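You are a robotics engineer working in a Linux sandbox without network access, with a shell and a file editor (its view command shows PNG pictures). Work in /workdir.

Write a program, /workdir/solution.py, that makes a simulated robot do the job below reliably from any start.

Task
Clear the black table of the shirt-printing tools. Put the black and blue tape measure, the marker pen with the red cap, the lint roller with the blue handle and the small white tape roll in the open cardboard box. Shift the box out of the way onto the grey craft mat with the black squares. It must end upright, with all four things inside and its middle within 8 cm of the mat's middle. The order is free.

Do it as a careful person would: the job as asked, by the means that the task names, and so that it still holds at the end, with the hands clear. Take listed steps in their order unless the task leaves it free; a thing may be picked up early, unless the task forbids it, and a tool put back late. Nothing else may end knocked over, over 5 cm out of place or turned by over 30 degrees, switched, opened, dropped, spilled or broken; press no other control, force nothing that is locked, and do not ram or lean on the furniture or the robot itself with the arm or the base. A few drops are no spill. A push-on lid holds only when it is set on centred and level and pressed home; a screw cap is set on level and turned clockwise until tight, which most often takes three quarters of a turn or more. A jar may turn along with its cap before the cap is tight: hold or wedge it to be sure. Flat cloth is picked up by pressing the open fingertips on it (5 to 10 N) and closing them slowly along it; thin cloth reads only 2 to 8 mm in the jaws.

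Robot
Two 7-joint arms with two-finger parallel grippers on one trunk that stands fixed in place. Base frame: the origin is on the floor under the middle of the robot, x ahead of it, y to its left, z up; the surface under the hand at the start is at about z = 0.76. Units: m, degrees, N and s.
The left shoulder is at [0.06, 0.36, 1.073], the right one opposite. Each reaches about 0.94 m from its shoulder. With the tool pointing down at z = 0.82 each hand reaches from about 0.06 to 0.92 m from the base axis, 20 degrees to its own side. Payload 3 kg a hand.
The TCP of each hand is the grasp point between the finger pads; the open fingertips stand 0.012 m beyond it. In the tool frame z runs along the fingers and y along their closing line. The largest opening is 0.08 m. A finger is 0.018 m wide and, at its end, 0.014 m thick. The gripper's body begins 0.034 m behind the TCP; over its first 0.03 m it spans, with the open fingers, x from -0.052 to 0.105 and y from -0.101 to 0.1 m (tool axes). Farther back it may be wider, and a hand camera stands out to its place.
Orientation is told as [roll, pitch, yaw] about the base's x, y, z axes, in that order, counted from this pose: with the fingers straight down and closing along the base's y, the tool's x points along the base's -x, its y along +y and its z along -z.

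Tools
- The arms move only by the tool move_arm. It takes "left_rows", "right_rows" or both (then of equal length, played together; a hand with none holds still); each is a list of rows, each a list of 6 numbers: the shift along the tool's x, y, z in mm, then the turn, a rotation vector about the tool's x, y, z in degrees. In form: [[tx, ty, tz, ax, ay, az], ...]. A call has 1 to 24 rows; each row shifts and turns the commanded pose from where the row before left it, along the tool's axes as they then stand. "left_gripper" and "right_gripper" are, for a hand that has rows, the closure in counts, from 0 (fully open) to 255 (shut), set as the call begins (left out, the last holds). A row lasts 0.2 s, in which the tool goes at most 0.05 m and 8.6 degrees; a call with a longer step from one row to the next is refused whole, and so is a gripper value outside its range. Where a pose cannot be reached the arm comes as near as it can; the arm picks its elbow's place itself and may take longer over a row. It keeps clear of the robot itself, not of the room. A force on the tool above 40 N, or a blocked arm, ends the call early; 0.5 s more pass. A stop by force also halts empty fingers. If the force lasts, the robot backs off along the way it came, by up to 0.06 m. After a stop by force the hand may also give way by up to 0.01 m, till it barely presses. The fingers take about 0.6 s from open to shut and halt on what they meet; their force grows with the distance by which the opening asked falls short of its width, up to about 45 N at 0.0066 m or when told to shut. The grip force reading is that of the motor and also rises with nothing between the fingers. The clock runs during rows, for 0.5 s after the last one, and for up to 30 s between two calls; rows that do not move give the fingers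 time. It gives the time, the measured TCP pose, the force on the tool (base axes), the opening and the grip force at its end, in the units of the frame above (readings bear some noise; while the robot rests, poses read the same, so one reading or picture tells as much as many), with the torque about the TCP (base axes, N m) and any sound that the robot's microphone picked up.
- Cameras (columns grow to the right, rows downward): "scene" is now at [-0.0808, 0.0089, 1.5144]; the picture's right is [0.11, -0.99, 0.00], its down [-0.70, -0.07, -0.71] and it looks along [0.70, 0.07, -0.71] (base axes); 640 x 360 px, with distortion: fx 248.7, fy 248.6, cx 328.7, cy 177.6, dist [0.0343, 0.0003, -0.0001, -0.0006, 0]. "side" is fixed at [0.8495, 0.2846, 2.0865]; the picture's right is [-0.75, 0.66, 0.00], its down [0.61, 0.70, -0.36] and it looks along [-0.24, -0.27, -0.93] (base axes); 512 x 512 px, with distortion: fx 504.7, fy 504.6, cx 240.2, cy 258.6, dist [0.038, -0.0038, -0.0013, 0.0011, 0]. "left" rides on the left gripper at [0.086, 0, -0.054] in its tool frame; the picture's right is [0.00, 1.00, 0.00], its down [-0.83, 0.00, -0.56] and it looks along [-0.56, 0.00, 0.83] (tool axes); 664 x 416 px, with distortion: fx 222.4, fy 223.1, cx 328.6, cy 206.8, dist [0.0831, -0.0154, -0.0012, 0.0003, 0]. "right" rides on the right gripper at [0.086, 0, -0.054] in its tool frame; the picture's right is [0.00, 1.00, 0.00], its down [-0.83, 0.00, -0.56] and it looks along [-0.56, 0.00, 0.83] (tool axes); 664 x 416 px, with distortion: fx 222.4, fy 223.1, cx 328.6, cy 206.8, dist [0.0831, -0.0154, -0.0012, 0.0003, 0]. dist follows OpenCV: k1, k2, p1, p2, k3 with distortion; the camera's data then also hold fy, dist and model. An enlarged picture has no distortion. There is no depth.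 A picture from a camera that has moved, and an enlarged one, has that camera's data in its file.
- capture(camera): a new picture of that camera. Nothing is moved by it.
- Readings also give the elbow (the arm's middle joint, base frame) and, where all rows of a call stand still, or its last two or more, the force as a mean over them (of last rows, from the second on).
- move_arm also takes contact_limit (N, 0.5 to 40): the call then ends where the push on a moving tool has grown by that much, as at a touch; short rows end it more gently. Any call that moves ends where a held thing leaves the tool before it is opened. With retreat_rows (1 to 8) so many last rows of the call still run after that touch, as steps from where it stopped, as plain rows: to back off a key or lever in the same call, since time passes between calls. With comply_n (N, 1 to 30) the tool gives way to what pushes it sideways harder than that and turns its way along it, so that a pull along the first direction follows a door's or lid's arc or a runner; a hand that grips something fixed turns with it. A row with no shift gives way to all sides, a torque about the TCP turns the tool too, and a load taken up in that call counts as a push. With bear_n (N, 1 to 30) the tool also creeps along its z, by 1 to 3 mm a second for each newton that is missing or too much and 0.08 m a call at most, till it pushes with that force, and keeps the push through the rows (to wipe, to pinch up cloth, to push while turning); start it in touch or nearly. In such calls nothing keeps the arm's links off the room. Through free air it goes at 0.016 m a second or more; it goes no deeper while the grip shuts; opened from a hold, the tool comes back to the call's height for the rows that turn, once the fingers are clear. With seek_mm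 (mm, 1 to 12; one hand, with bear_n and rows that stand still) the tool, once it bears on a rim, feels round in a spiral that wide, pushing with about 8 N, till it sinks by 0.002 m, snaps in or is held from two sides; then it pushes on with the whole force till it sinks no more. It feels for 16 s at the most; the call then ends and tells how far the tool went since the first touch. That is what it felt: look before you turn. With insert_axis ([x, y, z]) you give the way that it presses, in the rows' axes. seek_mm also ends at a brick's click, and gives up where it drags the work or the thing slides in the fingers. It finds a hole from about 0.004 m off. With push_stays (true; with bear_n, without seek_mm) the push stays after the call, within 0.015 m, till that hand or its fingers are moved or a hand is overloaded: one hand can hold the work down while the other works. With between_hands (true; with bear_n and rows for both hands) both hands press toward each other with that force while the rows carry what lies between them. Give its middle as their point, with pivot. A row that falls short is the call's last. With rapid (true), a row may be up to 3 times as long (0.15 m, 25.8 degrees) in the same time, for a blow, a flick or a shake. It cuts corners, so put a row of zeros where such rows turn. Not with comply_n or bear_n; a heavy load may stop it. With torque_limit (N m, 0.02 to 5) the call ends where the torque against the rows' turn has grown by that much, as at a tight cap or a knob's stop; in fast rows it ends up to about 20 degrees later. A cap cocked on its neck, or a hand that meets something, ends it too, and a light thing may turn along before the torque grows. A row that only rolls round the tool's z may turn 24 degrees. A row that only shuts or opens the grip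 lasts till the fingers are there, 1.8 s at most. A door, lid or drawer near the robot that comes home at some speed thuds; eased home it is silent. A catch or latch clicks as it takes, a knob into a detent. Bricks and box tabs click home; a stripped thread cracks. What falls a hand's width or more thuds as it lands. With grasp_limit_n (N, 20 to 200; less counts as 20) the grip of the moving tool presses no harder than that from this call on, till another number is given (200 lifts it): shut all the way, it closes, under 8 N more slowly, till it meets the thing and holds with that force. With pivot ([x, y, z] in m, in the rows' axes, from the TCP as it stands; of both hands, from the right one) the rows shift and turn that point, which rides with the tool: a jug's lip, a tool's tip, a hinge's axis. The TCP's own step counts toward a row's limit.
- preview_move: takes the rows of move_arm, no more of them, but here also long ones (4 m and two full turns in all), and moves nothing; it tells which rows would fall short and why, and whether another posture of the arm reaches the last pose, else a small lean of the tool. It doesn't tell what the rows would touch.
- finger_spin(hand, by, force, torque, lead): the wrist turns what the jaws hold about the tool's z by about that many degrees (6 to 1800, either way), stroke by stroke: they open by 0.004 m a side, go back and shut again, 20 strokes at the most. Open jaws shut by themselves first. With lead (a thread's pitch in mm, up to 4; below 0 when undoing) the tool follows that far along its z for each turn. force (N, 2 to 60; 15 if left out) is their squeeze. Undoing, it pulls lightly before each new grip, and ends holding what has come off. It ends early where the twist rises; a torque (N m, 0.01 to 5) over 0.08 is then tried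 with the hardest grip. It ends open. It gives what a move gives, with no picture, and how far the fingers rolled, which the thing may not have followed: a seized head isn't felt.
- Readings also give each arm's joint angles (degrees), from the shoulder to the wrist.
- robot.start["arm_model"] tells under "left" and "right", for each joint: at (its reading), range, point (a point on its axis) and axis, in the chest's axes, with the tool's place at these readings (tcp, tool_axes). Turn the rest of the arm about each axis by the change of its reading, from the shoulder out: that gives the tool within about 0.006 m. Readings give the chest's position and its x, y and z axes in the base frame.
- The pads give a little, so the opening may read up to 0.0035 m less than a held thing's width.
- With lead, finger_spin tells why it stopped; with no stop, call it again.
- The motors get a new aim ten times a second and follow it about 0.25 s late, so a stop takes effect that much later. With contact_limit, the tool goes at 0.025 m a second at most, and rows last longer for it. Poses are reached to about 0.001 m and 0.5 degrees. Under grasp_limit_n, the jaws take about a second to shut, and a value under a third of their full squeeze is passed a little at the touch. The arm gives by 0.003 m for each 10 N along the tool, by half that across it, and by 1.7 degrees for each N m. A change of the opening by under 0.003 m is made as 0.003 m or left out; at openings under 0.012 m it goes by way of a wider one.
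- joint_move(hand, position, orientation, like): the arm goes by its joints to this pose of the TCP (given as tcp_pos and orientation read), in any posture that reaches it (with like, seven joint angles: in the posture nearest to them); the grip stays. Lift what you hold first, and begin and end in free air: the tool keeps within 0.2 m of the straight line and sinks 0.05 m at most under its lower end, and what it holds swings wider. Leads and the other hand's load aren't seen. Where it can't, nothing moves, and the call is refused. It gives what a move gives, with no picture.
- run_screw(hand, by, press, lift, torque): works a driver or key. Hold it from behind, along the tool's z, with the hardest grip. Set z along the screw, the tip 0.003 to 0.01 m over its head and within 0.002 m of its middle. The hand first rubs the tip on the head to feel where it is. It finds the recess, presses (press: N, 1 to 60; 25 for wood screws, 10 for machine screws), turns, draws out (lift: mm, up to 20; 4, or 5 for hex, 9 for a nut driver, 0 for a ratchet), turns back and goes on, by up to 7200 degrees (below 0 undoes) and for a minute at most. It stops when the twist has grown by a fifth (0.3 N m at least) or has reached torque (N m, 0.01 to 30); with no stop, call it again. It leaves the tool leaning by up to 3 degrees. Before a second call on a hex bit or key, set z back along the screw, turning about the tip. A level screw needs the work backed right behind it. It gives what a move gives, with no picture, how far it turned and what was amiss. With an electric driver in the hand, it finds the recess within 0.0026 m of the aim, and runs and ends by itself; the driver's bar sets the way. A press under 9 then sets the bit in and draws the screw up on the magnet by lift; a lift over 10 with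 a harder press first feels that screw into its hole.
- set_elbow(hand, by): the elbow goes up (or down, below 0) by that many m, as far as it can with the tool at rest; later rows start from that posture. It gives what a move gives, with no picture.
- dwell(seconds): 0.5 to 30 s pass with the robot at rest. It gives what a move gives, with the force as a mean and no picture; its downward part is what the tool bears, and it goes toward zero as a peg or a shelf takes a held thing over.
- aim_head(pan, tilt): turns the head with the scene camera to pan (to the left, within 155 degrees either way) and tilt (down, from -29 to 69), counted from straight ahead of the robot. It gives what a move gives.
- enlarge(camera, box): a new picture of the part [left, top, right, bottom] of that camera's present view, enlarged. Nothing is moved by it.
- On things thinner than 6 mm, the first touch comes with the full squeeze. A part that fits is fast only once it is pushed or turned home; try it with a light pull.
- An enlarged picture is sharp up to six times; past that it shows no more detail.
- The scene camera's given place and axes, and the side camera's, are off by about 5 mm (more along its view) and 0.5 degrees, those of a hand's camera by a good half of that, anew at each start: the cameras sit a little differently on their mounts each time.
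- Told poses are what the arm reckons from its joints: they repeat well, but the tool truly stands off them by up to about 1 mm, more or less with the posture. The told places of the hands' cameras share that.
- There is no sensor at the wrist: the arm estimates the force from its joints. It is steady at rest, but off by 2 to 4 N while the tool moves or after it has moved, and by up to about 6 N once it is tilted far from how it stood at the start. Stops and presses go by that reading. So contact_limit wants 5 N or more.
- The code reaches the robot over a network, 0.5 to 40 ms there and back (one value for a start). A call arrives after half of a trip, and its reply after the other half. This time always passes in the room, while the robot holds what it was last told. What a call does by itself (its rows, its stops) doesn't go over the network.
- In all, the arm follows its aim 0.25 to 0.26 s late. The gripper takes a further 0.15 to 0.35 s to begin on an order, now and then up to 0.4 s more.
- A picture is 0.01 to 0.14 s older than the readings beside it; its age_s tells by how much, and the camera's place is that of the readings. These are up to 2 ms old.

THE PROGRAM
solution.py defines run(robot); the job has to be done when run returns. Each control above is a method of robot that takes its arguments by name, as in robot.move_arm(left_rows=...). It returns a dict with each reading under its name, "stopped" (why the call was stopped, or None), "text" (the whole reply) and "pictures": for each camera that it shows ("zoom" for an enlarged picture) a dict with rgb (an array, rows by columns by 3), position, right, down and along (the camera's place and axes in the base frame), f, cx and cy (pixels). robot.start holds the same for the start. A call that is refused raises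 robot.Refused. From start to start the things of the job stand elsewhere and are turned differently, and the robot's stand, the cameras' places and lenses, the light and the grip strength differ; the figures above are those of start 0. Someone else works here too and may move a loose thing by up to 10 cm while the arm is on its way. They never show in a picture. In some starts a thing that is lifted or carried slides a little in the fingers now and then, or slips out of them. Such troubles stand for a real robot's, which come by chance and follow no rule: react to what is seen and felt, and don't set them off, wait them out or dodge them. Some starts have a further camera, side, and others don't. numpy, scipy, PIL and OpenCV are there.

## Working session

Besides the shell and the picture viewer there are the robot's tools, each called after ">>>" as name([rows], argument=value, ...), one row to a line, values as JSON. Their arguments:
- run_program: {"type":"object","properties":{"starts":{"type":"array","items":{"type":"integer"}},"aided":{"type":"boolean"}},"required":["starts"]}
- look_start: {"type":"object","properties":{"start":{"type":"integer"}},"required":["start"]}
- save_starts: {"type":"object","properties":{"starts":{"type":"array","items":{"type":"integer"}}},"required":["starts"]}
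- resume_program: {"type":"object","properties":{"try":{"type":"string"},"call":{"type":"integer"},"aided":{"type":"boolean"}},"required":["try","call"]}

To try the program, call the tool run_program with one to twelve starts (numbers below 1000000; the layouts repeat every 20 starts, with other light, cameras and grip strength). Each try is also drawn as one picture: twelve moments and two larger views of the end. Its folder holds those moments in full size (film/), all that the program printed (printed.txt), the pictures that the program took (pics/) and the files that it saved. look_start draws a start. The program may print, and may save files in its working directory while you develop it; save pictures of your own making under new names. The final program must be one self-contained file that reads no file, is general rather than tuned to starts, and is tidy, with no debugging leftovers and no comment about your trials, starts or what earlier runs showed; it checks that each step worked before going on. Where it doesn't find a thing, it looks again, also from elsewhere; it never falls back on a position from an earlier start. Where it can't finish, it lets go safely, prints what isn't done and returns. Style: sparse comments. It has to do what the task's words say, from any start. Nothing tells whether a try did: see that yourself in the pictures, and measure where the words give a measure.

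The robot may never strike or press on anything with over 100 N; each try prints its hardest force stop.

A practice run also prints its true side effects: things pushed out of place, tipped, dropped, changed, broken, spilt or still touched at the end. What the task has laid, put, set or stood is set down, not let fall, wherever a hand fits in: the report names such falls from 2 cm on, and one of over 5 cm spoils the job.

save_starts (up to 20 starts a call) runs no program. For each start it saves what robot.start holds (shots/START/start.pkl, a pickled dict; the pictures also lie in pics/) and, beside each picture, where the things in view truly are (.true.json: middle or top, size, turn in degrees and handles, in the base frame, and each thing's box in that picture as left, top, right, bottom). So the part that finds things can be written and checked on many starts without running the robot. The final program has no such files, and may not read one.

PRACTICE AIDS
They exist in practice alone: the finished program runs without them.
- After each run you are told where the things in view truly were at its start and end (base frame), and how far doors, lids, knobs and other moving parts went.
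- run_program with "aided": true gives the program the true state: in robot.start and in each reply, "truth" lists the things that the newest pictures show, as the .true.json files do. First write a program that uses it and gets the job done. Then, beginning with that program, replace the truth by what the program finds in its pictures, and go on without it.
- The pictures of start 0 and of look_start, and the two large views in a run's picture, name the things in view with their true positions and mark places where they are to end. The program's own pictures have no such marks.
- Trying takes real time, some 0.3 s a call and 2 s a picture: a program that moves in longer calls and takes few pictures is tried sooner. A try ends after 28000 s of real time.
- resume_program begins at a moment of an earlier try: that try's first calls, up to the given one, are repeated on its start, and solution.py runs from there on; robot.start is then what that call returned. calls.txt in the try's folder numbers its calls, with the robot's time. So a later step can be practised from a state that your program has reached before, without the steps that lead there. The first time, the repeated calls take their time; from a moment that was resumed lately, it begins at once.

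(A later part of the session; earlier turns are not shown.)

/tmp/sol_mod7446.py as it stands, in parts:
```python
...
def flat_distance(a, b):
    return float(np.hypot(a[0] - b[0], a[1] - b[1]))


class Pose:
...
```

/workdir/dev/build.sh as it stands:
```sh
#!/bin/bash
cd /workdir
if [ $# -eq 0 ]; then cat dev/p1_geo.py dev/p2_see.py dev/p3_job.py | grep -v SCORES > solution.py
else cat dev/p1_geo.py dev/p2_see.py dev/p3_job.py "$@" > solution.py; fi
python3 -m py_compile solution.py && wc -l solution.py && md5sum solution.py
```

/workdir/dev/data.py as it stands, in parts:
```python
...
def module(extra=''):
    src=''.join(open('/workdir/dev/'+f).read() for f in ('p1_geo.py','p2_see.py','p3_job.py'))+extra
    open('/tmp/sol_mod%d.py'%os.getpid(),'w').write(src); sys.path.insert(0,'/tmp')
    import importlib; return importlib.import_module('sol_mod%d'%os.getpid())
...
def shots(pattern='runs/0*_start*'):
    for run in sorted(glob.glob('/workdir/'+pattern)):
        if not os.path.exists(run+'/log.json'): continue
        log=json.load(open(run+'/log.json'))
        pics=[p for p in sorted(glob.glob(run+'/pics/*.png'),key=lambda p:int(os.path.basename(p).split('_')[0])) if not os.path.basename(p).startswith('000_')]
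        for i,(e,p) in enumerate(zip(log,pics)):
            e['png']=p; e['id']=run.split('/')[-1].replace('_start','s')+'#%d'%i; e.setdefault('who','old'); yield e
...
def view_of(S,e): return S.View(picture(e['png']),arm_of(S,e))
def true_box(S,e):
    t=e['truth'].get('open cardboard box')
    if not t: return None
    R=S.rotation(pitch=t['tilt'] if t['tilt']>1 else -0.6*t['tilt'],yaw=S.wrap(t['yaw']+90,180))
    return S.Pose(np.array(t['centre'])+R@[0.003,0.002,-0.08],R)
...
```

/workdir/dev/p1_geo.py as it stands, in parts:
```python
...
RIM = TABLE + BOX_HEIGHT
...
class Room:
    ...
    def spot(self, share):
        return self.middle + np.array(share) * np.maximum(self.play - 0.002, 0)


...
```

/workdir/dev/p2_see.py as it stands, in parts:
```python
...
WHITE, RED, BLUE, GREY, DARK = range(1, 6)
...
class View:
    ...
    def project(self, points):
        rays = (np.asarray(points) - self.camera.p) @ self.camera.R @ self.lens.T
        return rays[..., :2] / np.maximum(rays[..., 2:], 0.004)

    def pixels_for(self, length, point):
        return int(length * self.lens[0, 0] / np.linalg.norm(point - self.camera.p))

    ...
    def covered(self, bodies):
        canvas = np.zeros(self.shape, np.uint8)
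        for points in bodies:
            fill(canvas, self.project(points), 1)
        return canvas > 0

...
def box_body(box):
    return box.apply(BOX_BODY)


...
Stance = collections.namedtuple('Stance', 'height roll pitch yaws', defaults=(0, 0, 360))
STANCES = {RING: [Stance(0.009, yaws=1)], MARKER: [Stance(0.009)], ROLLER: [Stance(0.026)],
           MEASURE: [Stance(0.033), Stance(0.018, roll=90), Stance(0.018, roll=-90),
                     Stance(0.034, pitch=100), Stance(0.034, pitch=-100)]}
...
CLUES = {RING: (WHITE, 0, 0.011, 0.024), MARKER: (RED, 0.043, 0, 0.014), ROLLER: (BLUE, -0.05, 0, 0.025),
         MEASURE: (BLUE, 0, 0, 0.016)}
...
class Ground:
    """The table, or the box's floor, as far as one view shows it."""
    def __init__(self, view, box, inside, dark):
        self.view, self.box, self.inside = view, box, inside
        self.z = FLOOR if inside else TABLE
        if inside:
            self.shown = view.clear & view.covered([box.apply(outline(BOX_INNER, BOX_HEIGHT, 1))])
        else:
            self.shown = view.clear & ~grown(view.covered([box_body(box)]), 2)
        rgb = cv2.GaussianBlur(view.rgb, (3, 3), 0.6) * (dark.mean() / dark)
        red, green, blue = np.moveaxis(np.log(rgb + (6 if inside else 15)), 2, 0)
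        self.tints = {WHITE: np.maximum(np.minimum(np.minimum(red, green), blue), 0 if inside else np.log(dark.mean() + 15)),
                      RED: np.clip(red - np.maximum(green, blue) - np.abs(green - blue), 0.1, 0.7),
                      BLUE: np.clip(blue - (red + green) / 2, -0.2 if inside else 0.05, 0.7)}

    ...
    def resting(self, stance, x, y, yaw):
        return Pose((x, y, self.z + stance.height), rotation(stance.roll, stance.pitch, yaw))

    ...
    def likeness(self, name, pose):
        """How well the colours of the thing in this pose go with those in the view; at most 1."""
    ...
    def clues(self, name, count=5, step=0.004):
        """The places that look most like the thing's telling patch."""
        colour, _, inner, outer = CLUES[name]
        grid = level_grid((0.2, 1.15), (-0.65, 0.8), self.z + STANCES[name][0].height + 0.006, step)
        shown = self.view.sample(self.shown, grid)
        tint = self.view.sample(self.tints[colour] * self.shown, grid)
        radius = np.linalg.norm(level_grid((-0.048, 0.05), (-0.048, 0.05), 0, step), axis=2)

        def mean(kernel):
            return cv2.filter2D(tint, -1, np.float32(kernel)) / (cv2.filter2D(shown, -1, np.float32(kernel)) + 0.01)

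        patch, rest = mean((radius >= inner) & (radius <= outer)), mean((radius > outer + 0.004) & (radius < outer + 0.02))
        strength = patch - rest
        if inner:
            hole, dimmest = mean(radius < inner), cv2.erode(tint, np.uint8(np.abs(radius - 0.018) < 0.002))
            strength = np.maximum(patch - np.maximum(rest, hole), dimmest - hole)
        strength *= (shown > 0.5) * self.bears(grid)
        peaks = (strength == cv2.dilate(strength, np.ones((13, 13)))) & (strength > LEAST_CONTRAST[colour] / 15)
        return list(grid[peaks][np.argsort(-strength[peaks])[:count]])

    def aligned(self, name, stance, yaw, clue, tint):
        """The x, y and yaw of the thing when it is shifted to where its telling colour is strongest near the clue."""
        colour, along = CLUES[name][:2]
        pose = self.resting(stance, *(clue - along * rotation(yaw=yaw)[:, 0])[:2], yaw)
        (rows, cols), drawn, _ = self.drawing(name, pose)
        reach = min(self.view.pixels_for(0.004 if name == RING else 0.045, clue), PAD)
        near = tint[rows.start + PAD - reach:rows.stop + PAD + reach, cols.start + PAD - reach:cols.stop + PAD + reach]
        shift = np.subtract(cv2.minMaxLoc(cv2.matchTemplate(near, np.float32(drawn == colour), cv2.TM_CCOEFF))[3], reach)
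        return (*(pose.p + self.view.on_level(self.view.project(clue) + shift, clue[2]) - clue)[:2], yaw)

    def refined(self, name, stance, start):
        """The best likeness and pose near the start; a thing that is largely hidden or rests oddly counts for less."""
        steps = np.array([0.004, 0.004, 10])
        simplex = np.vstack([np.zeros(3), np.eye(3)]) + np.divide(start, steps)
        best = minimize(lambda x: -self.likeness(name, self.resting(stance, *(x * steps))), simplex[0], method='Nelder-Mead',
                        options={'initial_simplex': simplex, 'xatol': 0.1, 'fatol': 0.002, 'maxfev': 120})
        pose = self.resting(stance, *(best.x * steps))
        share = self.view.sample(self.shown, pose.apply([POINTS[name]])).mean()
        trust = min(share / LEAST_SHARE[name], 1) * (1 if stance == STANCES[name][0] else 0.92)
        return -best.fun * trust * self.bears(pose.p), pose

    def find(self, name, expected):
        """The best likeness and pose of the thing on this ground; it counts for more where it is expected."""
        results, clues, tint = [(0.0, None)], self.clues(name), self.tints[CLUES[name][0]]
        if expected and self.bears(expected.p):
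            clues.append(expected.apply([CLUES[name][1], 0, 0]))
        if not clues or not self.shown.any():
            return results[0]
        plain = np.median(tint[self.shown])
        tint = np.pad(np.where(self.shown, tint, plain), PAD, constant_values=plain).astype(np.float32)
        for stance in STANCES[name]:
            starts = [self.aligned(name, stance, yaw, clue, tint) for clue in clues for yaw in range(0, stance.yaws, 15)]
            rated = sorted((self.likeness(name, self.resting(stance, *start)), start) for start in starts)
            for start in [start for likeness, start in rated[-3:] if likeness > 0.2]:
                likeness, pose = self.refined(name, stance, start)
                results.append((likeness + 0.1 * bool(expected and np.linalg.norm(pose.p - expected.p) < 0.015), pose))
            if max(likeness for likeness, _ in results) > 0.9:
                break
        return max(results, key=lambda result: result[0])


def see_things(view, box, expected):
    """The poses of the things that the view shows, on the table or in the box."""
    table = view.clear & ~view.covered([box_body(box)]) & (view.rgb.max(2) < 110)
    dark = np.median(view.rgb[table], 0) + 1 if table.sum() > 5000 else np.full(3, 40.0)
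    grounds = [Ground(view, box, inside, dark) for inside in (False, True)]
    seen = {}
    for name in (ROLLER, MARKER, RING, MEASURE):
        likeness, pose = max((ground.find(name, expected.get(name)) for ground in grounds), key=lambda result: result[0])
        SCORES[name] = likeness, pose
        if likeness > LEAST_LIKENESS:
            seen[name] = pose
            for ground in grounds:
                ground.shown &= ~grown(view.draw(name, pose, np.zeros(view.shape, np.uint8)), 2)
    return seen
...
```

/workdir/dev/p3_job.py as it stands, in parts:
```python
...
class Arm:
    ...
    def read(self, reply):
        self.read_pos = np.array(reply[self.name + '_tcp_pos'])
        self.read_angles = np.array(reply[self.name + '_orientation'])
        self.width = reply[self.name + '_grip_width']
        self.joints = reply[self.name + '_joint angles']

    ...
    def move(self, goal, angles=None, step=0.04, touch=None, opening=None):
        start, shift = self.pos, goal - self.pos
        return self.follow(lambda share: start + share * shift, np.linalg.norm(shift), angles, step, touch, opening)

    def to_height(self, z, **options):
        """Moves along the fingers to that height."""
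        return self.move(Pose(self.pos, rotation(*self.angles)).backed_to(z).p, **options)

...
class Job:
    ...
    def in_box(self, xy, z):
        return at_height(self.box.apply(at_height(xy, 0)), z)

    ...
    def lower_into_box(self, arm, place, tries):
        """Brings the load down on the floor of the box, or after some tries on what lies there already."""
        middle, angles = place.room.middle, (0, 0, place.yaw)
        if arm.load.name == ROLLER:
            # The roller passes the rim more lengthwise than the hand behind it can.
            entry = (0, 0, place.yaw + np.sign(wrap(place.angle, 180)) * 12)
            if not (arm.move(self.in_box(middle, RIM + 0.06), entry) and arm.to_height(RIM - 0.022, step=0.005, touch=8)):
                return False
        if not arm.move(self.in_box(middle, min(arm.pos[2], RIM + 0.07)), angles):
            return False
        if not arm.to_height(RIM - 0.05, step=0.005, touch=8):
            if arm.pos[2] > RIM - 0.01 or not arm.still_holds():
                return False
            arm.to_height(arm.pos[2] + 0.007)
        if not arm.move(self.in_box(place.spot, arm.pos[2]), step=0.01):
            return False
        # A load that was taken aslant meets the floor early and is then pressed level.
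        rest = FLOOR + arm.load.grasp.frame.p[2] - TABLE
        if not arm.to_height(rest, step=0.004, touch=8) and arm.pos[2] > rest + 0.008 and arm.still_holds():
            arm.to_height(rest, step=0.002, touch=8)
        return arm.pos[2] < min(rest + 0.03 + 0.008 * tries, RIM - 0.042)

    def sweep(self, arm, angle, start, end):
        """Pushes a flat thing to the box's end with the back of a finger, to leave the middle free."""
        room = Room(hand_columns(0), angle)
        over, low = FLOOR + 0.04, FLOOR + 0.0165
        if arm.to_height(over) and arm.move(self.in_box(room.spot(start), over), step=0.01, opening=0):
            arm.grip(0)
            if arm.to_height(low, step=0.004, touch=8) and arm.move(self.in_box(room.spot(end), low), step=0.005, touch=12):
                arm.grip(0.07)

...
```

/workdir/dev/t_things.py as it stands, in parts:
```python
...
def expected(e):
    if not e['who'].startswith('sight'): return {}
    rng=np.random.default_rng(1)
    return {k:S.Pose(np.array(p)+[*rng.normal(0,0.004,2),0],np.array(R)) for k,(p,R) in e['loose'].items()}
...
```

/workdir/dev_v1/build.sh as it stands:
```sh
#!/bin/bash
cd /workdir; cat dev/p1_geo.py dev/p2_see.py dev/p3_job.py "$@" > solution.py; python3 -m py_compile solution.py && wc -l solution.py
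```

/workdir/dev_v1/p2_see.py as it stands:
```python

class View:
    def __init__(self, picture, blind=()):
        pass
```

```bash
cd /workdir; sed -n 300,335p dev/p3_job.py; awk 'length>120 {print FILENAME": "FNR": "length}' dev/p1_geo.py dev/p2_see.py dev/p3_job.py; cat dev/hook_log.py; ls runs | tail -30
```

```text
            way = np.vstack([np.linspace(start, corner, 10), np.linspace(corner, end, 10)])
            if min(gap_beside_box(point, tall) for point in way) >= least:
                return way_by(corner), BOX_LIFT
        return way_by((start + end) / 2), np.vstack(tall)[:, 2].max() - TABLE + 0.02

    def take_box(self, arm):
        """Grips the box by the middle of its near wall."""
        for z in (TRAVEL_Z, RIM + 0.03):
            tcp = self.box.apply([-BOX_WALL[0] - 0.001, 0, BOX_HEIGHT - BOX_GRIP_DEPTH])
            angles = (0, 0, self.box.yaw - 90 * arm.side)
            above = arm.within_reach(at_height(tcp, z + tcp[2] + BOX_GRIP_DEPTH - RIM))
            if not (arm.travel if z == TRAVEL_Z else arm.move)(above, angles, opening=0.07):
                return False
        box = see_box(self.look(arm), self.box)
        if box is None or flat_distance(box.p, self.box.p) > 0.025:
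            return False
        if not arm.move(tcp, step=0.004, touch=8):
            if arm.pos[2] > tcp[2] + 0.015:
                return False
            arm.to_height(arm.pos[2] + 0.004)
        arm.grip(0)
        return 0.006 < arm.width < 0.022

    def carry_box(self, arm, goal):
        """Lifts the gripped box and sets it down square at the goal, or sooner if it slides in the fingers."""
        firm, to_wall = arm.width - 0.004, np.array([-BOX_WALL[0] - 0.004, 0])
        way, lift = self.box_route(self.box.p[:2], goal)
        rest = RIM - BOX_GRIP_DEPTH + 0.001
        going = arm.to_height(rest + lift, step=0.01)
        for point in way:
            tcp = arm.within_reach(at_height(point + to_wall, rest + lift))
            going = going and arm.width > firm and arm.move(tcp, (0, 0, -90 * arm.side), step=0.02)
        if arm.width > 0.003:
            arm.to_height(rest, step=0.003, touch=8)
        self.box = Pose.level(at_height(arm.pos[:2] - to_wall, TABLE), 0)

dev/p2_see.py: 187: 162
dev/p2_see.py: 243: 125
dev/p2_see.py: 303: 123
dev/p2_see.py: 319: 121
dev/p2_see.py: 326: 125
dev/p2_see.py: 343: 121
dev/p2_see.py: 360: 121
dev/p3_job.py: 493: 122
dev/p3_job.py: 515: 124


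# ======== dev hooks: logging
import json, inspect
LOG=[]
def _who():
    return '<'.join([f.function for f in inspect.stack()[2:8] if f.function not in('move','to_height','travel','follow','look','_look','send','run','do')][:2])
_tp=Arm.take_posture
def take_posture(self,*a):
    q=self.joints; r=_tp(self,*a); LOGF.write(f"   posture {self.name} {r} {[round(x) for x in q]} -> {[round(x) for x in self.joints]} load {self.load and self.load.name}\n"); return r
Arm.take_posture=take_posture
def _pose(p): return None if p is None else [p.p.tolist(),p.R.tolist()]
def _look(self, arm):
    r=self.robot.capture(camera=arm.name)
    T={t['name']:t for t in r.get('truth',[]) if 'yaw' in t or t['name']=='sticky roll'}
    LOG.append(dict(who=_who(),hand=arm.name,tcp=arm.read_pos.tolist(),rpy=arm.read_angles.tolist(),width=arm.width,shift=arm.camera_shift.tolist(),box=_pose(self.box),
        loose={k:_pose(v) for k,v in self.loose.items()},packed={k:_pose(v) for k,v in self.packed.items()},
        load=arm.load and [arm.load.name,arm.load.pose.p.tolist(),arm.load.pose.R.tolist()],truth=T))
    json.dump(LOG,open('log.json','w'))
    LOGF.write(f"   look #{len(LOG)-1} {_who()}\n")
    v=View(r['pictures'][arm.name],arm); v.truth=T
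    return v
Job.look=_look
def send(self,rows,**o):
    reply=self.robot.move_arm(**{self.name+'_rows':rows},**o); self.read(self.robot.dwell(seconds=0.6) if reply['stopped'] and self.load else reply)
    who=_who(); short=[l[:150] for l in reply['text'].split('\n') if 'out of reach' in l or 'sound' in l]
    LOGF.write(f"{reply['clock']} {who} {self.name} {len(rows)} {o} {self.read_pos} {self.read_angles.tolist()} w={self.width} F={reply[self.name+'_wrist_force']} q={[round(x) for x in reply[self.name+'_joint angles']]} {(reply['stopped'] or '')[:90]} {short or ''}\n"); LOGF.flush()
    if (reply['stopped'] and not (who.startswith(('lower_into','carry_box')) and 'changed by' in reply['stopped'])) or short: print(reply['clock'],who,self.load and self.load.name,self.read_pos,self.width,(reply['stopped'] or '').split(': ',1)[-1][:28],short or '')
    return not reply['stopped']
Arm.send=send
LOGF=open('moves.txt','w')

_see_things,_see_box=see_things,see_box
def see_things(view,box,expected):
    seen=_see_things(view,box,expected); out=[]
    for n in ORDER:
        sc,P=SCORES[n]; t=view.truth.get(n); d=flat_distance(P.p,t['centre'])*1000 if P and t else -1
        out.append(f"{n[:6]} {sc:.2f}{'*' if n in seen else ''} d{d:.0f}")
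        if n in seen and view.truth and (d>20 or d<0): print('look',len(LOG)-1,'WRONG',out[-1])
    LOGF.write('      '+' | '.join(out)+'\n'); return seen
def see_box(view,expected=None):
    b=_see_box(view,expected); sc,P=SCORES['box']; t=view.truth.get('open cardboard box')
    d=((P.apply([-0.003,-0.002,0.08])-t['centre'])[:2]*1000).round(1) if t else None
    LOGF.write(f"      box {sc:.2f} {d} yaw {P.yaw:.1f} tilt {P.tilt:.1f} true {t and (t['yaw'],t['tilt'])}\n")
    if b is None or (t and np.linalg.norm(d)>13): print('look',len(LOG)-1,LOG[-1]['who'],'BOX',round(sc,2),d)
    return b
018_start52
018_start53
018_start54
018_start55
018_start56
018_start57
018_start58
018_start59
018_start60
018_start61
018_start62
018_start63
019_start64
019_start65
019_start66
019_start67
019_start68
019_start69
019_start70
019_start71
020_start65
021_start65
022_start64
022_start70
022_start72
022_start73
022_start74
022_start75
022_start76
022_start77
```

```bash
cd /workdir; cp dev/p1_geo.py keep/p1_pre_tidy.py; cp dev/p2_see.py keep/p2_pre_tidy.py; cp dev/p3_job.py keep/p3_pre_tidy.py
python3 - <<'E'
import re
def sub(f,a,b):
    s=open(f).read(); assert s.count(a)==1,(f,a,s.count(a)); open(f,'w').write(s.replace(a,b))
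f='dev/p2_see.py'
sub(f,"""        self.tints = {WHITE: np.maximum(np.minimum(np.minimum(red, green), blue), 0 if inside else np.log(dark.mean() + 15)),
""","""        darkest = 0 if inside else np.log(dark.mean() + 15)
        self.tints = {WHITE: np.maximum(np.minimum(np.minimum(red, green), blue), darkest),
""")
sub(f,"""        patch, rest = mean((radius >= inner) & (radius <= outer)), mean((radius > outer + 0.004) & (radius < outer + 0.02))
""","""        patch = mean((radius >= inner) & (radius <= outer))
        rest = mean((radius > outer + 0.004) & (radius < outer + 0.02))
""")
sub(f,"""        shift = np.subtract(cv2.minMaxLoc(cv2.matchTemplate(near, np.float32(drawn == colour), cv2.TM_CCOEFF))[3], reach)
""","""        match = cv2.matchTemplate(near, np.float32(drawn == colour), cv2.TM_CCOEFF)
        shift = np.subtract(cv2.minMaxLoc(match)[3], reach)
""")
sub(f,"""        best = minimize(lambda x: -self.likeness(name, self.resting(stance, *(x * steps))), simplex[0], method='Nelder-Mead',
                        options={'initial_simplex': simplex, 'xatol': 0.1, 'fatol': 0.002, 'maxfev': 120})
""","""        options = {'initial_simplex': simplex, 'xatol': 0.1, 'fatol': 0.002, 'maxfev': 120}
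        best = minimize(lambda x: -self.likeness(name, self.resting(stance, *(x * steps))), simplex[0],
                        method='Nelder-Mead', options=options)
""")
sub(f,"""            starts = [self.aligned(name, stance, yaw, clue, tint) for clue in clues for yaw in range(0, stance.yaws, 15)]
""","""            yaws = range(0, stance.yaws, 15)
            starts = [self.aligned(name, stance, yaw, clue, tint) for clue in clues for yaw in yaws]
""")
sub(f,"""        likeness, pose = max((ground.find(name, expected.get(name)) for ground in grounds), key=lambda result: result[0])
""","""        likeness, pose = max((ground.find(name, expected.get(name)) for ground in grounds), key=lambda found: found[0])
""")
f='dev/p3_job.py'
sub(f,"""            if not (arm.move(self.in_box(middle, RIM + 0.06), entry) and arm.to_height(RIM - 0.022, step=0.005, touch=8)):
""","""            if not (arm.move(self.in_box(middle, RIM + 0.06), entry)
                    and arm.to_height(RIM - 0.022, step=0.005, touch=8)):
""")
sub(f,"""            if arm.to_height(low, step=0.004, touch=8) and arm.move(self.in_box(room.spot(end), low), step=0.005, touch=12):
""","""            if (arm.to_height(low, step=0.004, touch=8)
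                    and arm.move(self.in_box(room.spot(end), low), step=0.005, touch=12)):
""")
E
awk 'length>120 {print FILENAME": "FNR": "length}' dev/p1_geo.py dev/p2_see.py dev/p3_job.py
cat dev/png.py; cat dev/t_one.py; cat dev/t_pale.py; cat dev/data.py; cat dev/r_things.py
python3 - <<'E'
import json
L=json.load(open('/workdir/runs/015_start20/log.json'))
for i,l in enumerate(L):
    t=l['truth'].get('white tape roll') or [v for k,v in l['truth'].items() if 'tape' in k and 'measure' not in k]
    if i>=28: print(i,l['who'],[round(x,2) for x in l['tcp']],t)
E
```

```text
dev/p2_see.py: 187: 162
import sys; sys.path.insert(0,'/workdir/dev')
from data import *
print(' '.join(e['png'] for k in sys.argv[2:] for e in shots('runs/'+sys.argv[1]) if e['id'].endswith('#'+k)))
import sys; sys.path.insert(0,'/workdir/dev')
from data import *
S=module()
name={'r':S.RING,'m':S.MARKER,'t':S.MEASURE,'l':S.ROLLER}[sys.argv[1]]
ids=sys.argv[2:]; out=[]
for e in shots('runs/0*'):
    if e['id'] not in ids: continue
    v=view_of(S,e); box=true_box(S,e); T=true_pose(S,e,name)
    table = v.clear & ~v.covered([S.box_body(box)]) & (v.rgb.max(2) < 110)
    g=S.Ground(v,box,False,np.median(v.rgb[table],0)+1)
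    sc,P=g.find(name,None); st=S.STANCES[name][0]
    sc2,P2=g.refined(name,st,(*T.p[:2],T.yaw))
    print(e['id'],round(sc,2),round(sc2,2))
    for p in (P,P2):
        calls=[]; ag=g.agreement
        g.agreement=lambda c,*a:(calls.append((c,round(float(ag(c,*a)),2))),ag(c,*a))[1]
        g.likeness(name,p); g.agreement=ag; print('   ',calls)
    c=v.project(T.p).astype(int); r=v.pixels_for(0.13,T.p)
    def crop(im): return cv2.resize(cv2.getRectSubPix(np.uint8(np.clip(im,0,255)),(2*r,2*r),tuple(map(float,c))),(213,213))
    im=v.rgb[:,:,::-1].copy()
    for p,col in ((P,(255,0,255)),(P2,(0,255,0))):
        m=v.draw(name,p,np.zeros(v.shape,np.uint8))>0; im[S.grown(m,1)&~m]=col
    out.append(np.hstack([crop(im),crop(np.dstack([g.tints[S.CLUES[name][0]]*350]*3)),crop(np.dstack([(g.tints[S.WHITE]-3.5)*120]*3))]))
if len(out)%2: out.append(out[0]*0)
cv2.imwrite('pics/m.png',np.vstack([np.hstack(out[i:i+2]) for i in range(0,len(out),2)]))
# things test without expectations; usage: t_pale.py out.pkl every pattern...
import sys; sys.path.insert(0,'/workdir/dev')
import t_things as T, pickle, multiprocessing as mp
from data import *
if __name__=='__main__':
    L=[e for p in sys.argv[3:] for e in shots(p) if not e['load'] and e['who'].startswith(('look_over','sight','stow'))][::int(sys.argv[2])]
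    print(len(L))
    with mp.Pool(2) as p: R=sum(p.map(T.one,L,chunksize=4),[])
    pickle.dump(R,open(sys.argv[1],'wb')); pickle.dump(R,open('/tmp/things.pkl','wb'))
import json,glob,os,cv2,numpy as np,types,sys
def module(extra=''):
    src=''.join(open('/workdir/dev/'+f).read() for f in ('p1_geo.py','p2_see.py','p3_job.py'))+extra
    open('/tmp/sol_mod%d.py'%os.getpid(),'w').write(src); sys.path.insert(0,'/tmp')
    import importlib; return importlib.import_module('sol_mod%d'%os.getpid())
def picture(png):
    d=json.load(open(png[:-4]+'.json')); d['rgb']=cv2.imread(png)[:,:,::-1].copy(); return d
def shots(pattern='runs/0*_start*'):
    for run in sorted(glob.glob('/workdir/'+pattern)):
        if not os.path.exists(run+'/log.json'): continue
        log=json.load(open(run+'/log.json'))
        pics=[p for p in sorted(glob.glob(run+'/pics/*.png'),key=lambda p:int(os.path.basename(p).split('_')[0])) if not os.path.basename(p).startswith('000_')]
        for i,(e,p) in enumerate(zip(log,pics)):
            e['png']=p; e['id']=run.split('/')[-1].replace('_start','s')+'#%d'%i; e.setdefault('who','old'); yield e
def arm_of(S,e):
    a=types.SimpleNamespace(width=e['width'],frame=S.Pose(e['tcp'],S.rotation(*e['rpy'])),load=None,camera_shift=np.array(e.get('shift',[0,0,0.])),name=e['hand'])
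    if e['load'] and e['width']>0.008: a.load=types.SimpleNamespace(name=e['load'][0],pose=S.Pose(e['load'][1],np.array(e['load'][2])))
    return a
def view_of(S,e): return S.View(picture(e['png']),arm_of(S,e))
def true_box(S,e):
    t=e['truth'].get('open cardboard box')
    if not t: return None
    R=S.rotation(pitch=t['tilt'] if t['tilt']>1 else -0.6*t['tilt'],yaw=S.wrap(t['yaw']+90,180))
    return S.Pose(np.array(t['centre'])+R@[0.003,0.002,-0.08],R)
def true_pose(S,e,n):
    t=e['truth'].get(n)
    if not t or 'yaw' not in t: return None
    R=S.rotation(yaw=t['yaw']); h=t['foot_top_z'][1]-t['foot_top_z'][0]
    if n==S.MEASURE and h<0.05: R=R@S.rotation(roll=90)
    if n==S.RING and h>0.04: R=R@S.rotation(roll=90)
    return S.Pose(t['centre'],R)
def box_hull(S,box):
    return box.apply(np.vstack([S.outline(S.BOX_RIM,S.BOX_HEIGHT,1),S.outline(S.BOX_WALL,0,1),S.outline(S.BOX_RIM+0.014,0.065,1)]))
import pickle,numpy as np,sys
R=pickle.load(open('/tmp/things.pkl','rb')); np.set_printoptions(precision=2,suppress=True,linewidth=200)
print('time',np.percentile([r['t'] for r in R],[50,90,100]))
def hd(v): return np.degrees(np.arctan2(v[1],v[0]))
for r in R:
    r['d']=np.hypot(*(r['P'][0]-r['T'][0])[:2])*1000 if r['P'] and r['T'] else 999
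    r['dy']=0; r['st']=True
    if r['P'] and r['T']:
        a,b=r['P'][1],r['T'][1]; r['st']=abs(abs(a[2,2])-abs(b[2,2]))<0.5
        per={'white tape roll':1e-3 if abs(b[2,2])>.5 else 180,'tape measure':180 if abs(b[2,2])>.5 else 90}.get(r['name'],360)
        r['dy']=abs((hd(a[:,0])-hd(b[:,0])+per/2)%per-per/2)
for n in dict.fromkeys(r['name'] for r in R):
    print('==',n)
    for inb in (False,True):
        G=[r for r in R if r['name']==n and r['vis']>0.85 and r['ang']<55 and r['inb']==inb]
        ok=[r for r in G if r['d']<15 and r['st']]
        if not ok: continue
        print(' inbox' if inb else ' table',len(G),'located',len(ok),'accepted',sum(r['seen'] for r in ok),'score',np.percentile([r['score'] for r in ok],[0,2,10,50]),'d',np.percentile([r['d'] for r in ok],[50,90,100]),'yaw',np.percentile([r['dy'] for r in ok],[50,90,100]))
        if len(sys.argv)>1+inb: print('    missed',[(r['id'],round(r['score'],2),round(r['d']),round(r['ang'])) for r in G if not(r['d']<15 and r['st'] and r['seen'])][:20])
    F=sorted([r for r in R if r['name']==n and r['P'] and (r['d']>=15 or not r['st'] or r['dy']>15)],key=lambda r:-r['score'])
    print('  false',[(r['id'],round(r['score'],2),round(r['d']),round(r['dy']),round(r['vis'],1),'in' if r['inb'] else '', '' if r['st'] else 'stance') for r in F[:10]])
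28 look_over<<module> [0.55, 0.24, 1.1] {'name': 'white tape roll', 'centre': [0.56, 0.585, 0.77], 'size': [0.05, 0.049, 0.018], 'yaw': -79.0, 'tilt': 0, 'foot_top_z': [0.761, 0.779]}
29 sight_grasp<pick [0.58, 0.51, 1.01] {'name': 'white tape roll', 'centre': [0.56, 0.585, 0.77], 'size': [0.05, 0.049, 0.018], 'yaw': -79.0, 'tilt': 0, 'foot_top_z': [0.761, 0.779]}
30 sight_grasp<pick [0.56, 0.58, 0.85] {'name': 'white tape roll', 'centre': [0.56, 0.585, 0.77], 'size': [0.05, 0.049, 0.018], 'yaw': -79.0, 'tilt': 0, 'foot_top_z': [0.761, 0.779]}
31 look_over<lay [0.53, 0.4, 1.1] {'name': 'white tape roll', 'centre': [0.633, 0.17, 0.785], 'size': [0.05, 0.049, 0.018], 'yaw': -36.0, 'tilt': 90, 'foot_top_z': [0.75, 0.82]}
32 sight_grasp<pick [0.49, 0.48, 1.01] {'name': 'white tape roll', 'centre': [0.633, 0.17, 0.785], 'size': [0.05, 0.049, 0.018], 'yaw': -36.0, 'tilt': 90, 'foot_top_z': [0.75, 0.82]}
33 sight_grasp<pick [0.41, 0.5, 0.85] {'name': 'white tape roll', 'centre': [0.633, 0.17, 0.785], 'size': [0.05, 0.049, 0.018], 'yaw': -36.0, 'tilt': 90, 'foot_top_z': [0.75, 0.82]}
34 look_over<lay [0.51, 0.41, 1.1] {'name': 'white tape roll', 'centre': [0.633, 0.17, 0.785], 'size': [0.05, 0.049, 0.018], 'yaw': -36.0, 'tilt': 90, 'foot_top_z': [0.75, 0.82]}
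35 look_over<<module> [0.42, 0.26, 1.09] {'name': 'white tape roll', 'centre': [0.633, 0.17, 0.785], 'size': [0.05, 0.049, 0.018], 'yaw': -36.0, 'tilt': 90, 'foot_top_z': [0.75, 0.82]}
36 look_over<<module> [0.53, 0.44, 1.1] {'name': 'white tape roll', 'centre': [0.633, 0.17, 0.785], 'size': [0.05, 0.049, 0.018], 'yaw': -36.0, 'tilt': 90, 'foot_top_z': [0.75, 0.82]}
37 look_over<<module> [0.55, 0.25, 1.1] {'name': 'white tape roll', 'centre': [0.633, 0.17, 0.785], 'size': [0.05, 0.049, 0.018], 'yaw': -36.0, 'tilt': 90, 'foot_top_z': [0.75, 0.82]}
38 sight_grasp<pick [0.54, 0.34, 1.01] {'name': 'white tape roll', 'centre': [0.633, 0.17, 0.785], 'size': [0.05, 0.049, 0.018], 'yaw': -36.0, 'tilt': 90, 'foot_top_z': [0.75, 0.82]}
39 sight_grasp<pick [0.58, 0.41, 0.85] {'name': 'white tape roll', 'centre': [0.633, 0.17, 0.785], 'size': [0.05, 0.049, 0.018], 'yaw': -36.0, 'tilt': 90, 'foot_top_z': [0.75, 0.82]}
40 look_over<lay [0.52, 0.56, 1.1] {'name': 'white tape roll', 'centre': [0.633, 0.17, 0.785], 'size': [0.05, 0.049, 0.018], 'yaw': -36.0, 'tilt': 90, 'foot_top_z': [0.75, 0.82]}
41 look_over<<module> [0.42, 0.26, 1.08] {'name': 'white tape roll', 'centre': [0.633, 0.17, 0.785], 'size': [0.05, 0.049, 0.018], 'yaw': -36.0, 'tilt': 90, 'foot_top_z': [0.75, 0.82]}
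42 look_over<<module> [0.53, 0.44, 1.1] {'name': 'white tape roll', 'centre': [0.633, 0.17, 0.785], 'size': [0.05, 0.049, 0.018], 'yaw': -36.0, 'tilt': 90, 'foot_top_z': [0.75, 0.82]}
43 look_over<<module> [0.55, 0.25, 1.1] {'name': 'white tape roll', 'centre': [0.633, 0.17, 0.785], 'size': [0.05, 0.049, 0.018], 'yaw': -36.0, 'tilt': 90, 'foot_top_z': [0.75, 0.82]}
```

```bash
cd /workdir; python3 - <<'E'
import sys; sys.path.insert(0,'/workdir/dev')
from data import *
S=module()
out=[]; n=0; runs=set()
for e in shots('runs/0*'):
    t=e['truth'].get(S.RING)
    if not t or t.get('tilt',0)<60 or (e['load'] and e['load'][0]==S.RING) or t['centre'][2]>0.8: continue
    runs.add(e['id'].split('#')[0])
    v=view_of(S,e); c=v.project(np.array(t['centre'])); r=v.pixels_for(0.07,np.array(t['centre']))
    if not(0<c[0]<664 and 0<c[1]<416): continue
    im=cv2.resize(cv2.getRectSubPix(np.uint8(np.clip(v.rgb[:,:,::-1],0,255)),(2*r,2*r),tuple(map(float,c))),(160,160))
    cv2.putText(im,e['id'],(2,12),0,0.4,(0,255,0)); out.append(im)
print(len(out),runs)
out=out[:32]
while len(out)%8: out.append(out[0]*0)
cv2.imwrite('pics/m.png',np.vstack([np.hstack(out[i:i+8]) for i in range(0,len(out),8)]))
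E
```

```text
57 {'017s46', '015s20'}
```

View /workdir/pics/m.png

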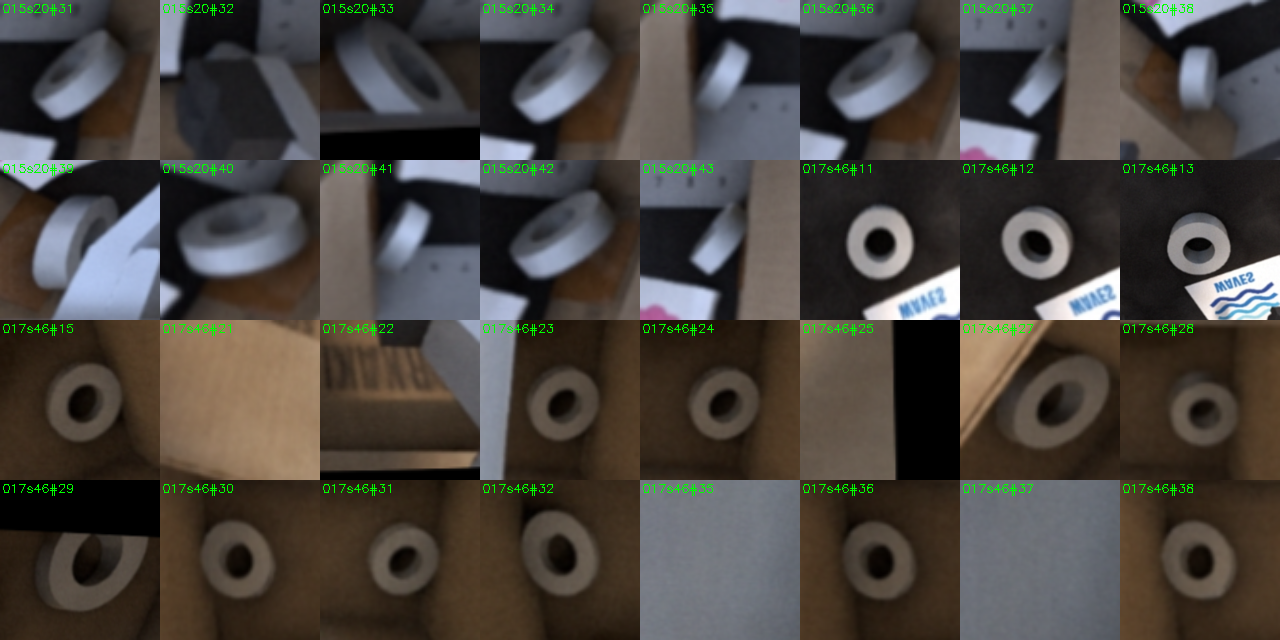

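```bash
cd /workdir; cat dev/t_things.py; cat > dev/t_edge.py <<'E'
import sys; sys.path.insert(0,'/workdir/dev')
from data import *
import multiprocessing as mp, pickle
S=module()
S.STANCES[S.RING]=[S.Stance(0.025,roll=90)]
S.CLUES[S.RING]=(S.WHITE,0,0,0.012)
def one(e):
    v=view_of(S,e); box=true_box(S,e)
    if box is None:
        if not e['box']: return None
        box=S.Pose(e['box'][0],np.array(e['box'][1]))
    table = v.clear & ~v.covered([S.box_body(box)]) & (v.rgb.max(2) < 110)
    g=S.Ground(v,box,False,np.median(v.rgb[table],0)+1 if table.sum()>5000 else np.full(3,40.))
    sc,P=g.find(S.RING,None)
    if P is None: return None
    near={n:round(S.flat_distance(P.p,t['centre'])*1000) for n,t in e['truth'].items() if S.flat_distance(P.p,t['centre'])<0.12 and 'box' not in n and 'mat' not in n}
    return e['id'],round(float(sc),2),P.p.round(3).tolist(),round(P.yaw),near
if __name__=='__main__':
    L=[e for e in shots('runs/015_start20')][31:]
    for e in L: print(one(e))
    L=[e for p in ('runs/018*','runs/022*') for e in shots(p) if not e['load'] and e['who'].startswith('look_over')][::3]
    print(len(L))
    with mp.Pool(2) as p: R=[r for r in p.map(one,L,chunksize=4) if r]
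    for r in sorted(R,key=lambda r:-r[1])[:15]: print(r)
E
timeout 550 python3 dev/t_edge.py
```

```text
import sys; sys.path.insert(0,'/workdir/dev')
import os; os.environ['OMP_NUM_THREADS']=os.environ['OPENBLAS_NUM_THREADS']='1'
from data import *
import pickle,time,multiprocessing as mp
cv2.setNumThreads(1)
S=module()
def expected(e):
    if not e['who'].startswith('sight'): return {}
    rng=np.random.default_rng(1)
    return {k:S.Pose(np.array(p)+[*rng.normal(0,0.004,2),0],np.array(R)) for k,(p,R) in e['loose'].items()}
def one(e):
    v=view_of(S,e); box=true_box(S,e)
    if box is None: return []
    t=time.time(); S.SCORES.clear(); seen=S.see_things(v,box,expected(e)); t=time.time()-t
    hull=v.covered([S.box_body(box)]); opening=v.covered([box.apply(S.outline(S.BOX_INNER,0.16,1))])
    out=[]
    for n in S.ORDER:
        sc,P=S.SCORES.get(n,(0,None)); T=true_pose(S,e,n); vis=0; inb=False; ang=90
        if T is not None and T.p[2]<0.83:
            inb=bool(np.all(np.abs(box.inverse().apply(T.p)[:2])<S.BOX_INNER) and T.p[2]>0.772 and box.tilt<1)
            pts=T.apply(S.SPHERES[n][:,:3]); vis=float(v.sample(v.clear&(opening if inb else ~hull),pts[None]).mean())
            ang=np.degrees(np.arctan2(S.flat_distance(T.p,v.camera.p),v.camera.p[2]-0.76))
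        out.append(dict(id=e['id'],who=e['who'],png=e['png'],name=n,score=float(sc),seen=n in seen,P=P and (P.p,P.R),T=T and (T.p,T.R),vis=vis,inb=inb,ang=ang,t=t,tcpz=e['tcp'][2]))
    return out
if __name__=='__main__':
    L=[e for p in sys.argv[1:] for e in shots(p)]
    with mp.Pool(2) as p: R=sum(p.map(one,L,chunksize=4),[])
    pickle.dump(R,open('/tmp/things.pkl','wb'))
('015s20#31', 0.7, [0.586, 0.209, 0.785], 71, {'white tape roll': 61})
('015s20#32', 0.62, [0.442, 0.507, 0.785], -89, {'marker pen': 30})
('015s20#33', 0.6, [0.435, 0.524, 0.785], 92, {'marker pen': 21})
('015s20#34', 0.44, [0.632, 0.169, 0.785], -36, {'white tape roll': 2})
('015s20#35', 0.68, [0.505, 0.196, 0.785], -91, {})
('015s20#36', 0.43, [0.621, 0.165, 0.785], 84, {'white tape roll': 13})
('015s20#37', 0.73, [0.627, 0.165, 0.785], 121, {'white tape roll': 8})
('015s20#38', 0.59, [0.559, 0.421, 0.785], 152, {'marker pen': 12})
('015s20#39', 0.62, [0.557, 0.43, 0.785], 149, {'marker pen': 18})
('015s20#40', 0.64, [0.586, 0.221, 0.785], 74, {'white tape roll': 70})
('015s20#41', 0.68, [0.505, 0.195, 0.785], -91, {})
('015s20#42', 0.42, [0.622, 0.167, 0.785], 81, {'white tape roll': 12})
('015s20#43', 0.69, [0.588, 0.198, 0.785], -102, {'white tape roll': 53})
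87
('022s64#47', 0.87, [0.584, 0.335, 0.785], -150, {})
('022s76#32', 0.85, [0.609, 0.334, 0.785], -82, {})
('022s70#83', 0.82, [0.657, 0.342, 0.785], -83, {})
('022s70#88', 0.79, [0.656, 0.343, 0.785], -79, {})
('022s77#21', 0.79, [0.334, 0.098, 0.785], 172, {'marker pen': 15})
('022s70#67', 0.78, [0.588, 0.365, 0.785], 169, {})
('022s70#41', 0.77, [0.636, 0.5, 0.785], -14, {})
('018s62#2', 0.75, [0.307, 0.113, 0.785], -98, {'marker pen': 29})
('018s52#1', 0.74, [0.261, -0.039, 0.785], -74, {'lint roller': 89, 'sticky roll': 36})
('018s56#6', 0.74, [0.381, 0.412, 0.785], 103, {'marker pen': 6})
('022s72#1', 0.74, [0.262, -0.035, 0.785], -80, {'lint roller': 85, 'sticky roll': 31})
('022s64#50', 0.73, [0.547, 0.405, 0.785], 5, {})
('018s52#33', 0.72, [0.562, 0.303, 0.785], -177, {})
('018s55#3', 0.72, [0.32, 0.085, 0.785], -180, {'lint roller': 16, 'sticky roll': 39})
('018s60#36', 0.72, [0.605, 0.294, 0.785], -95, {})
```

```bash
cd /workdir; bash dev/build.sh dev/hook_log.py; python3 -m pyflakes solution.py 2>&1 | head
```

```text
1243 solution.py
03396766fcea17d5704d746b02322679  solution.py
python3.13: No module named pyflakes
```

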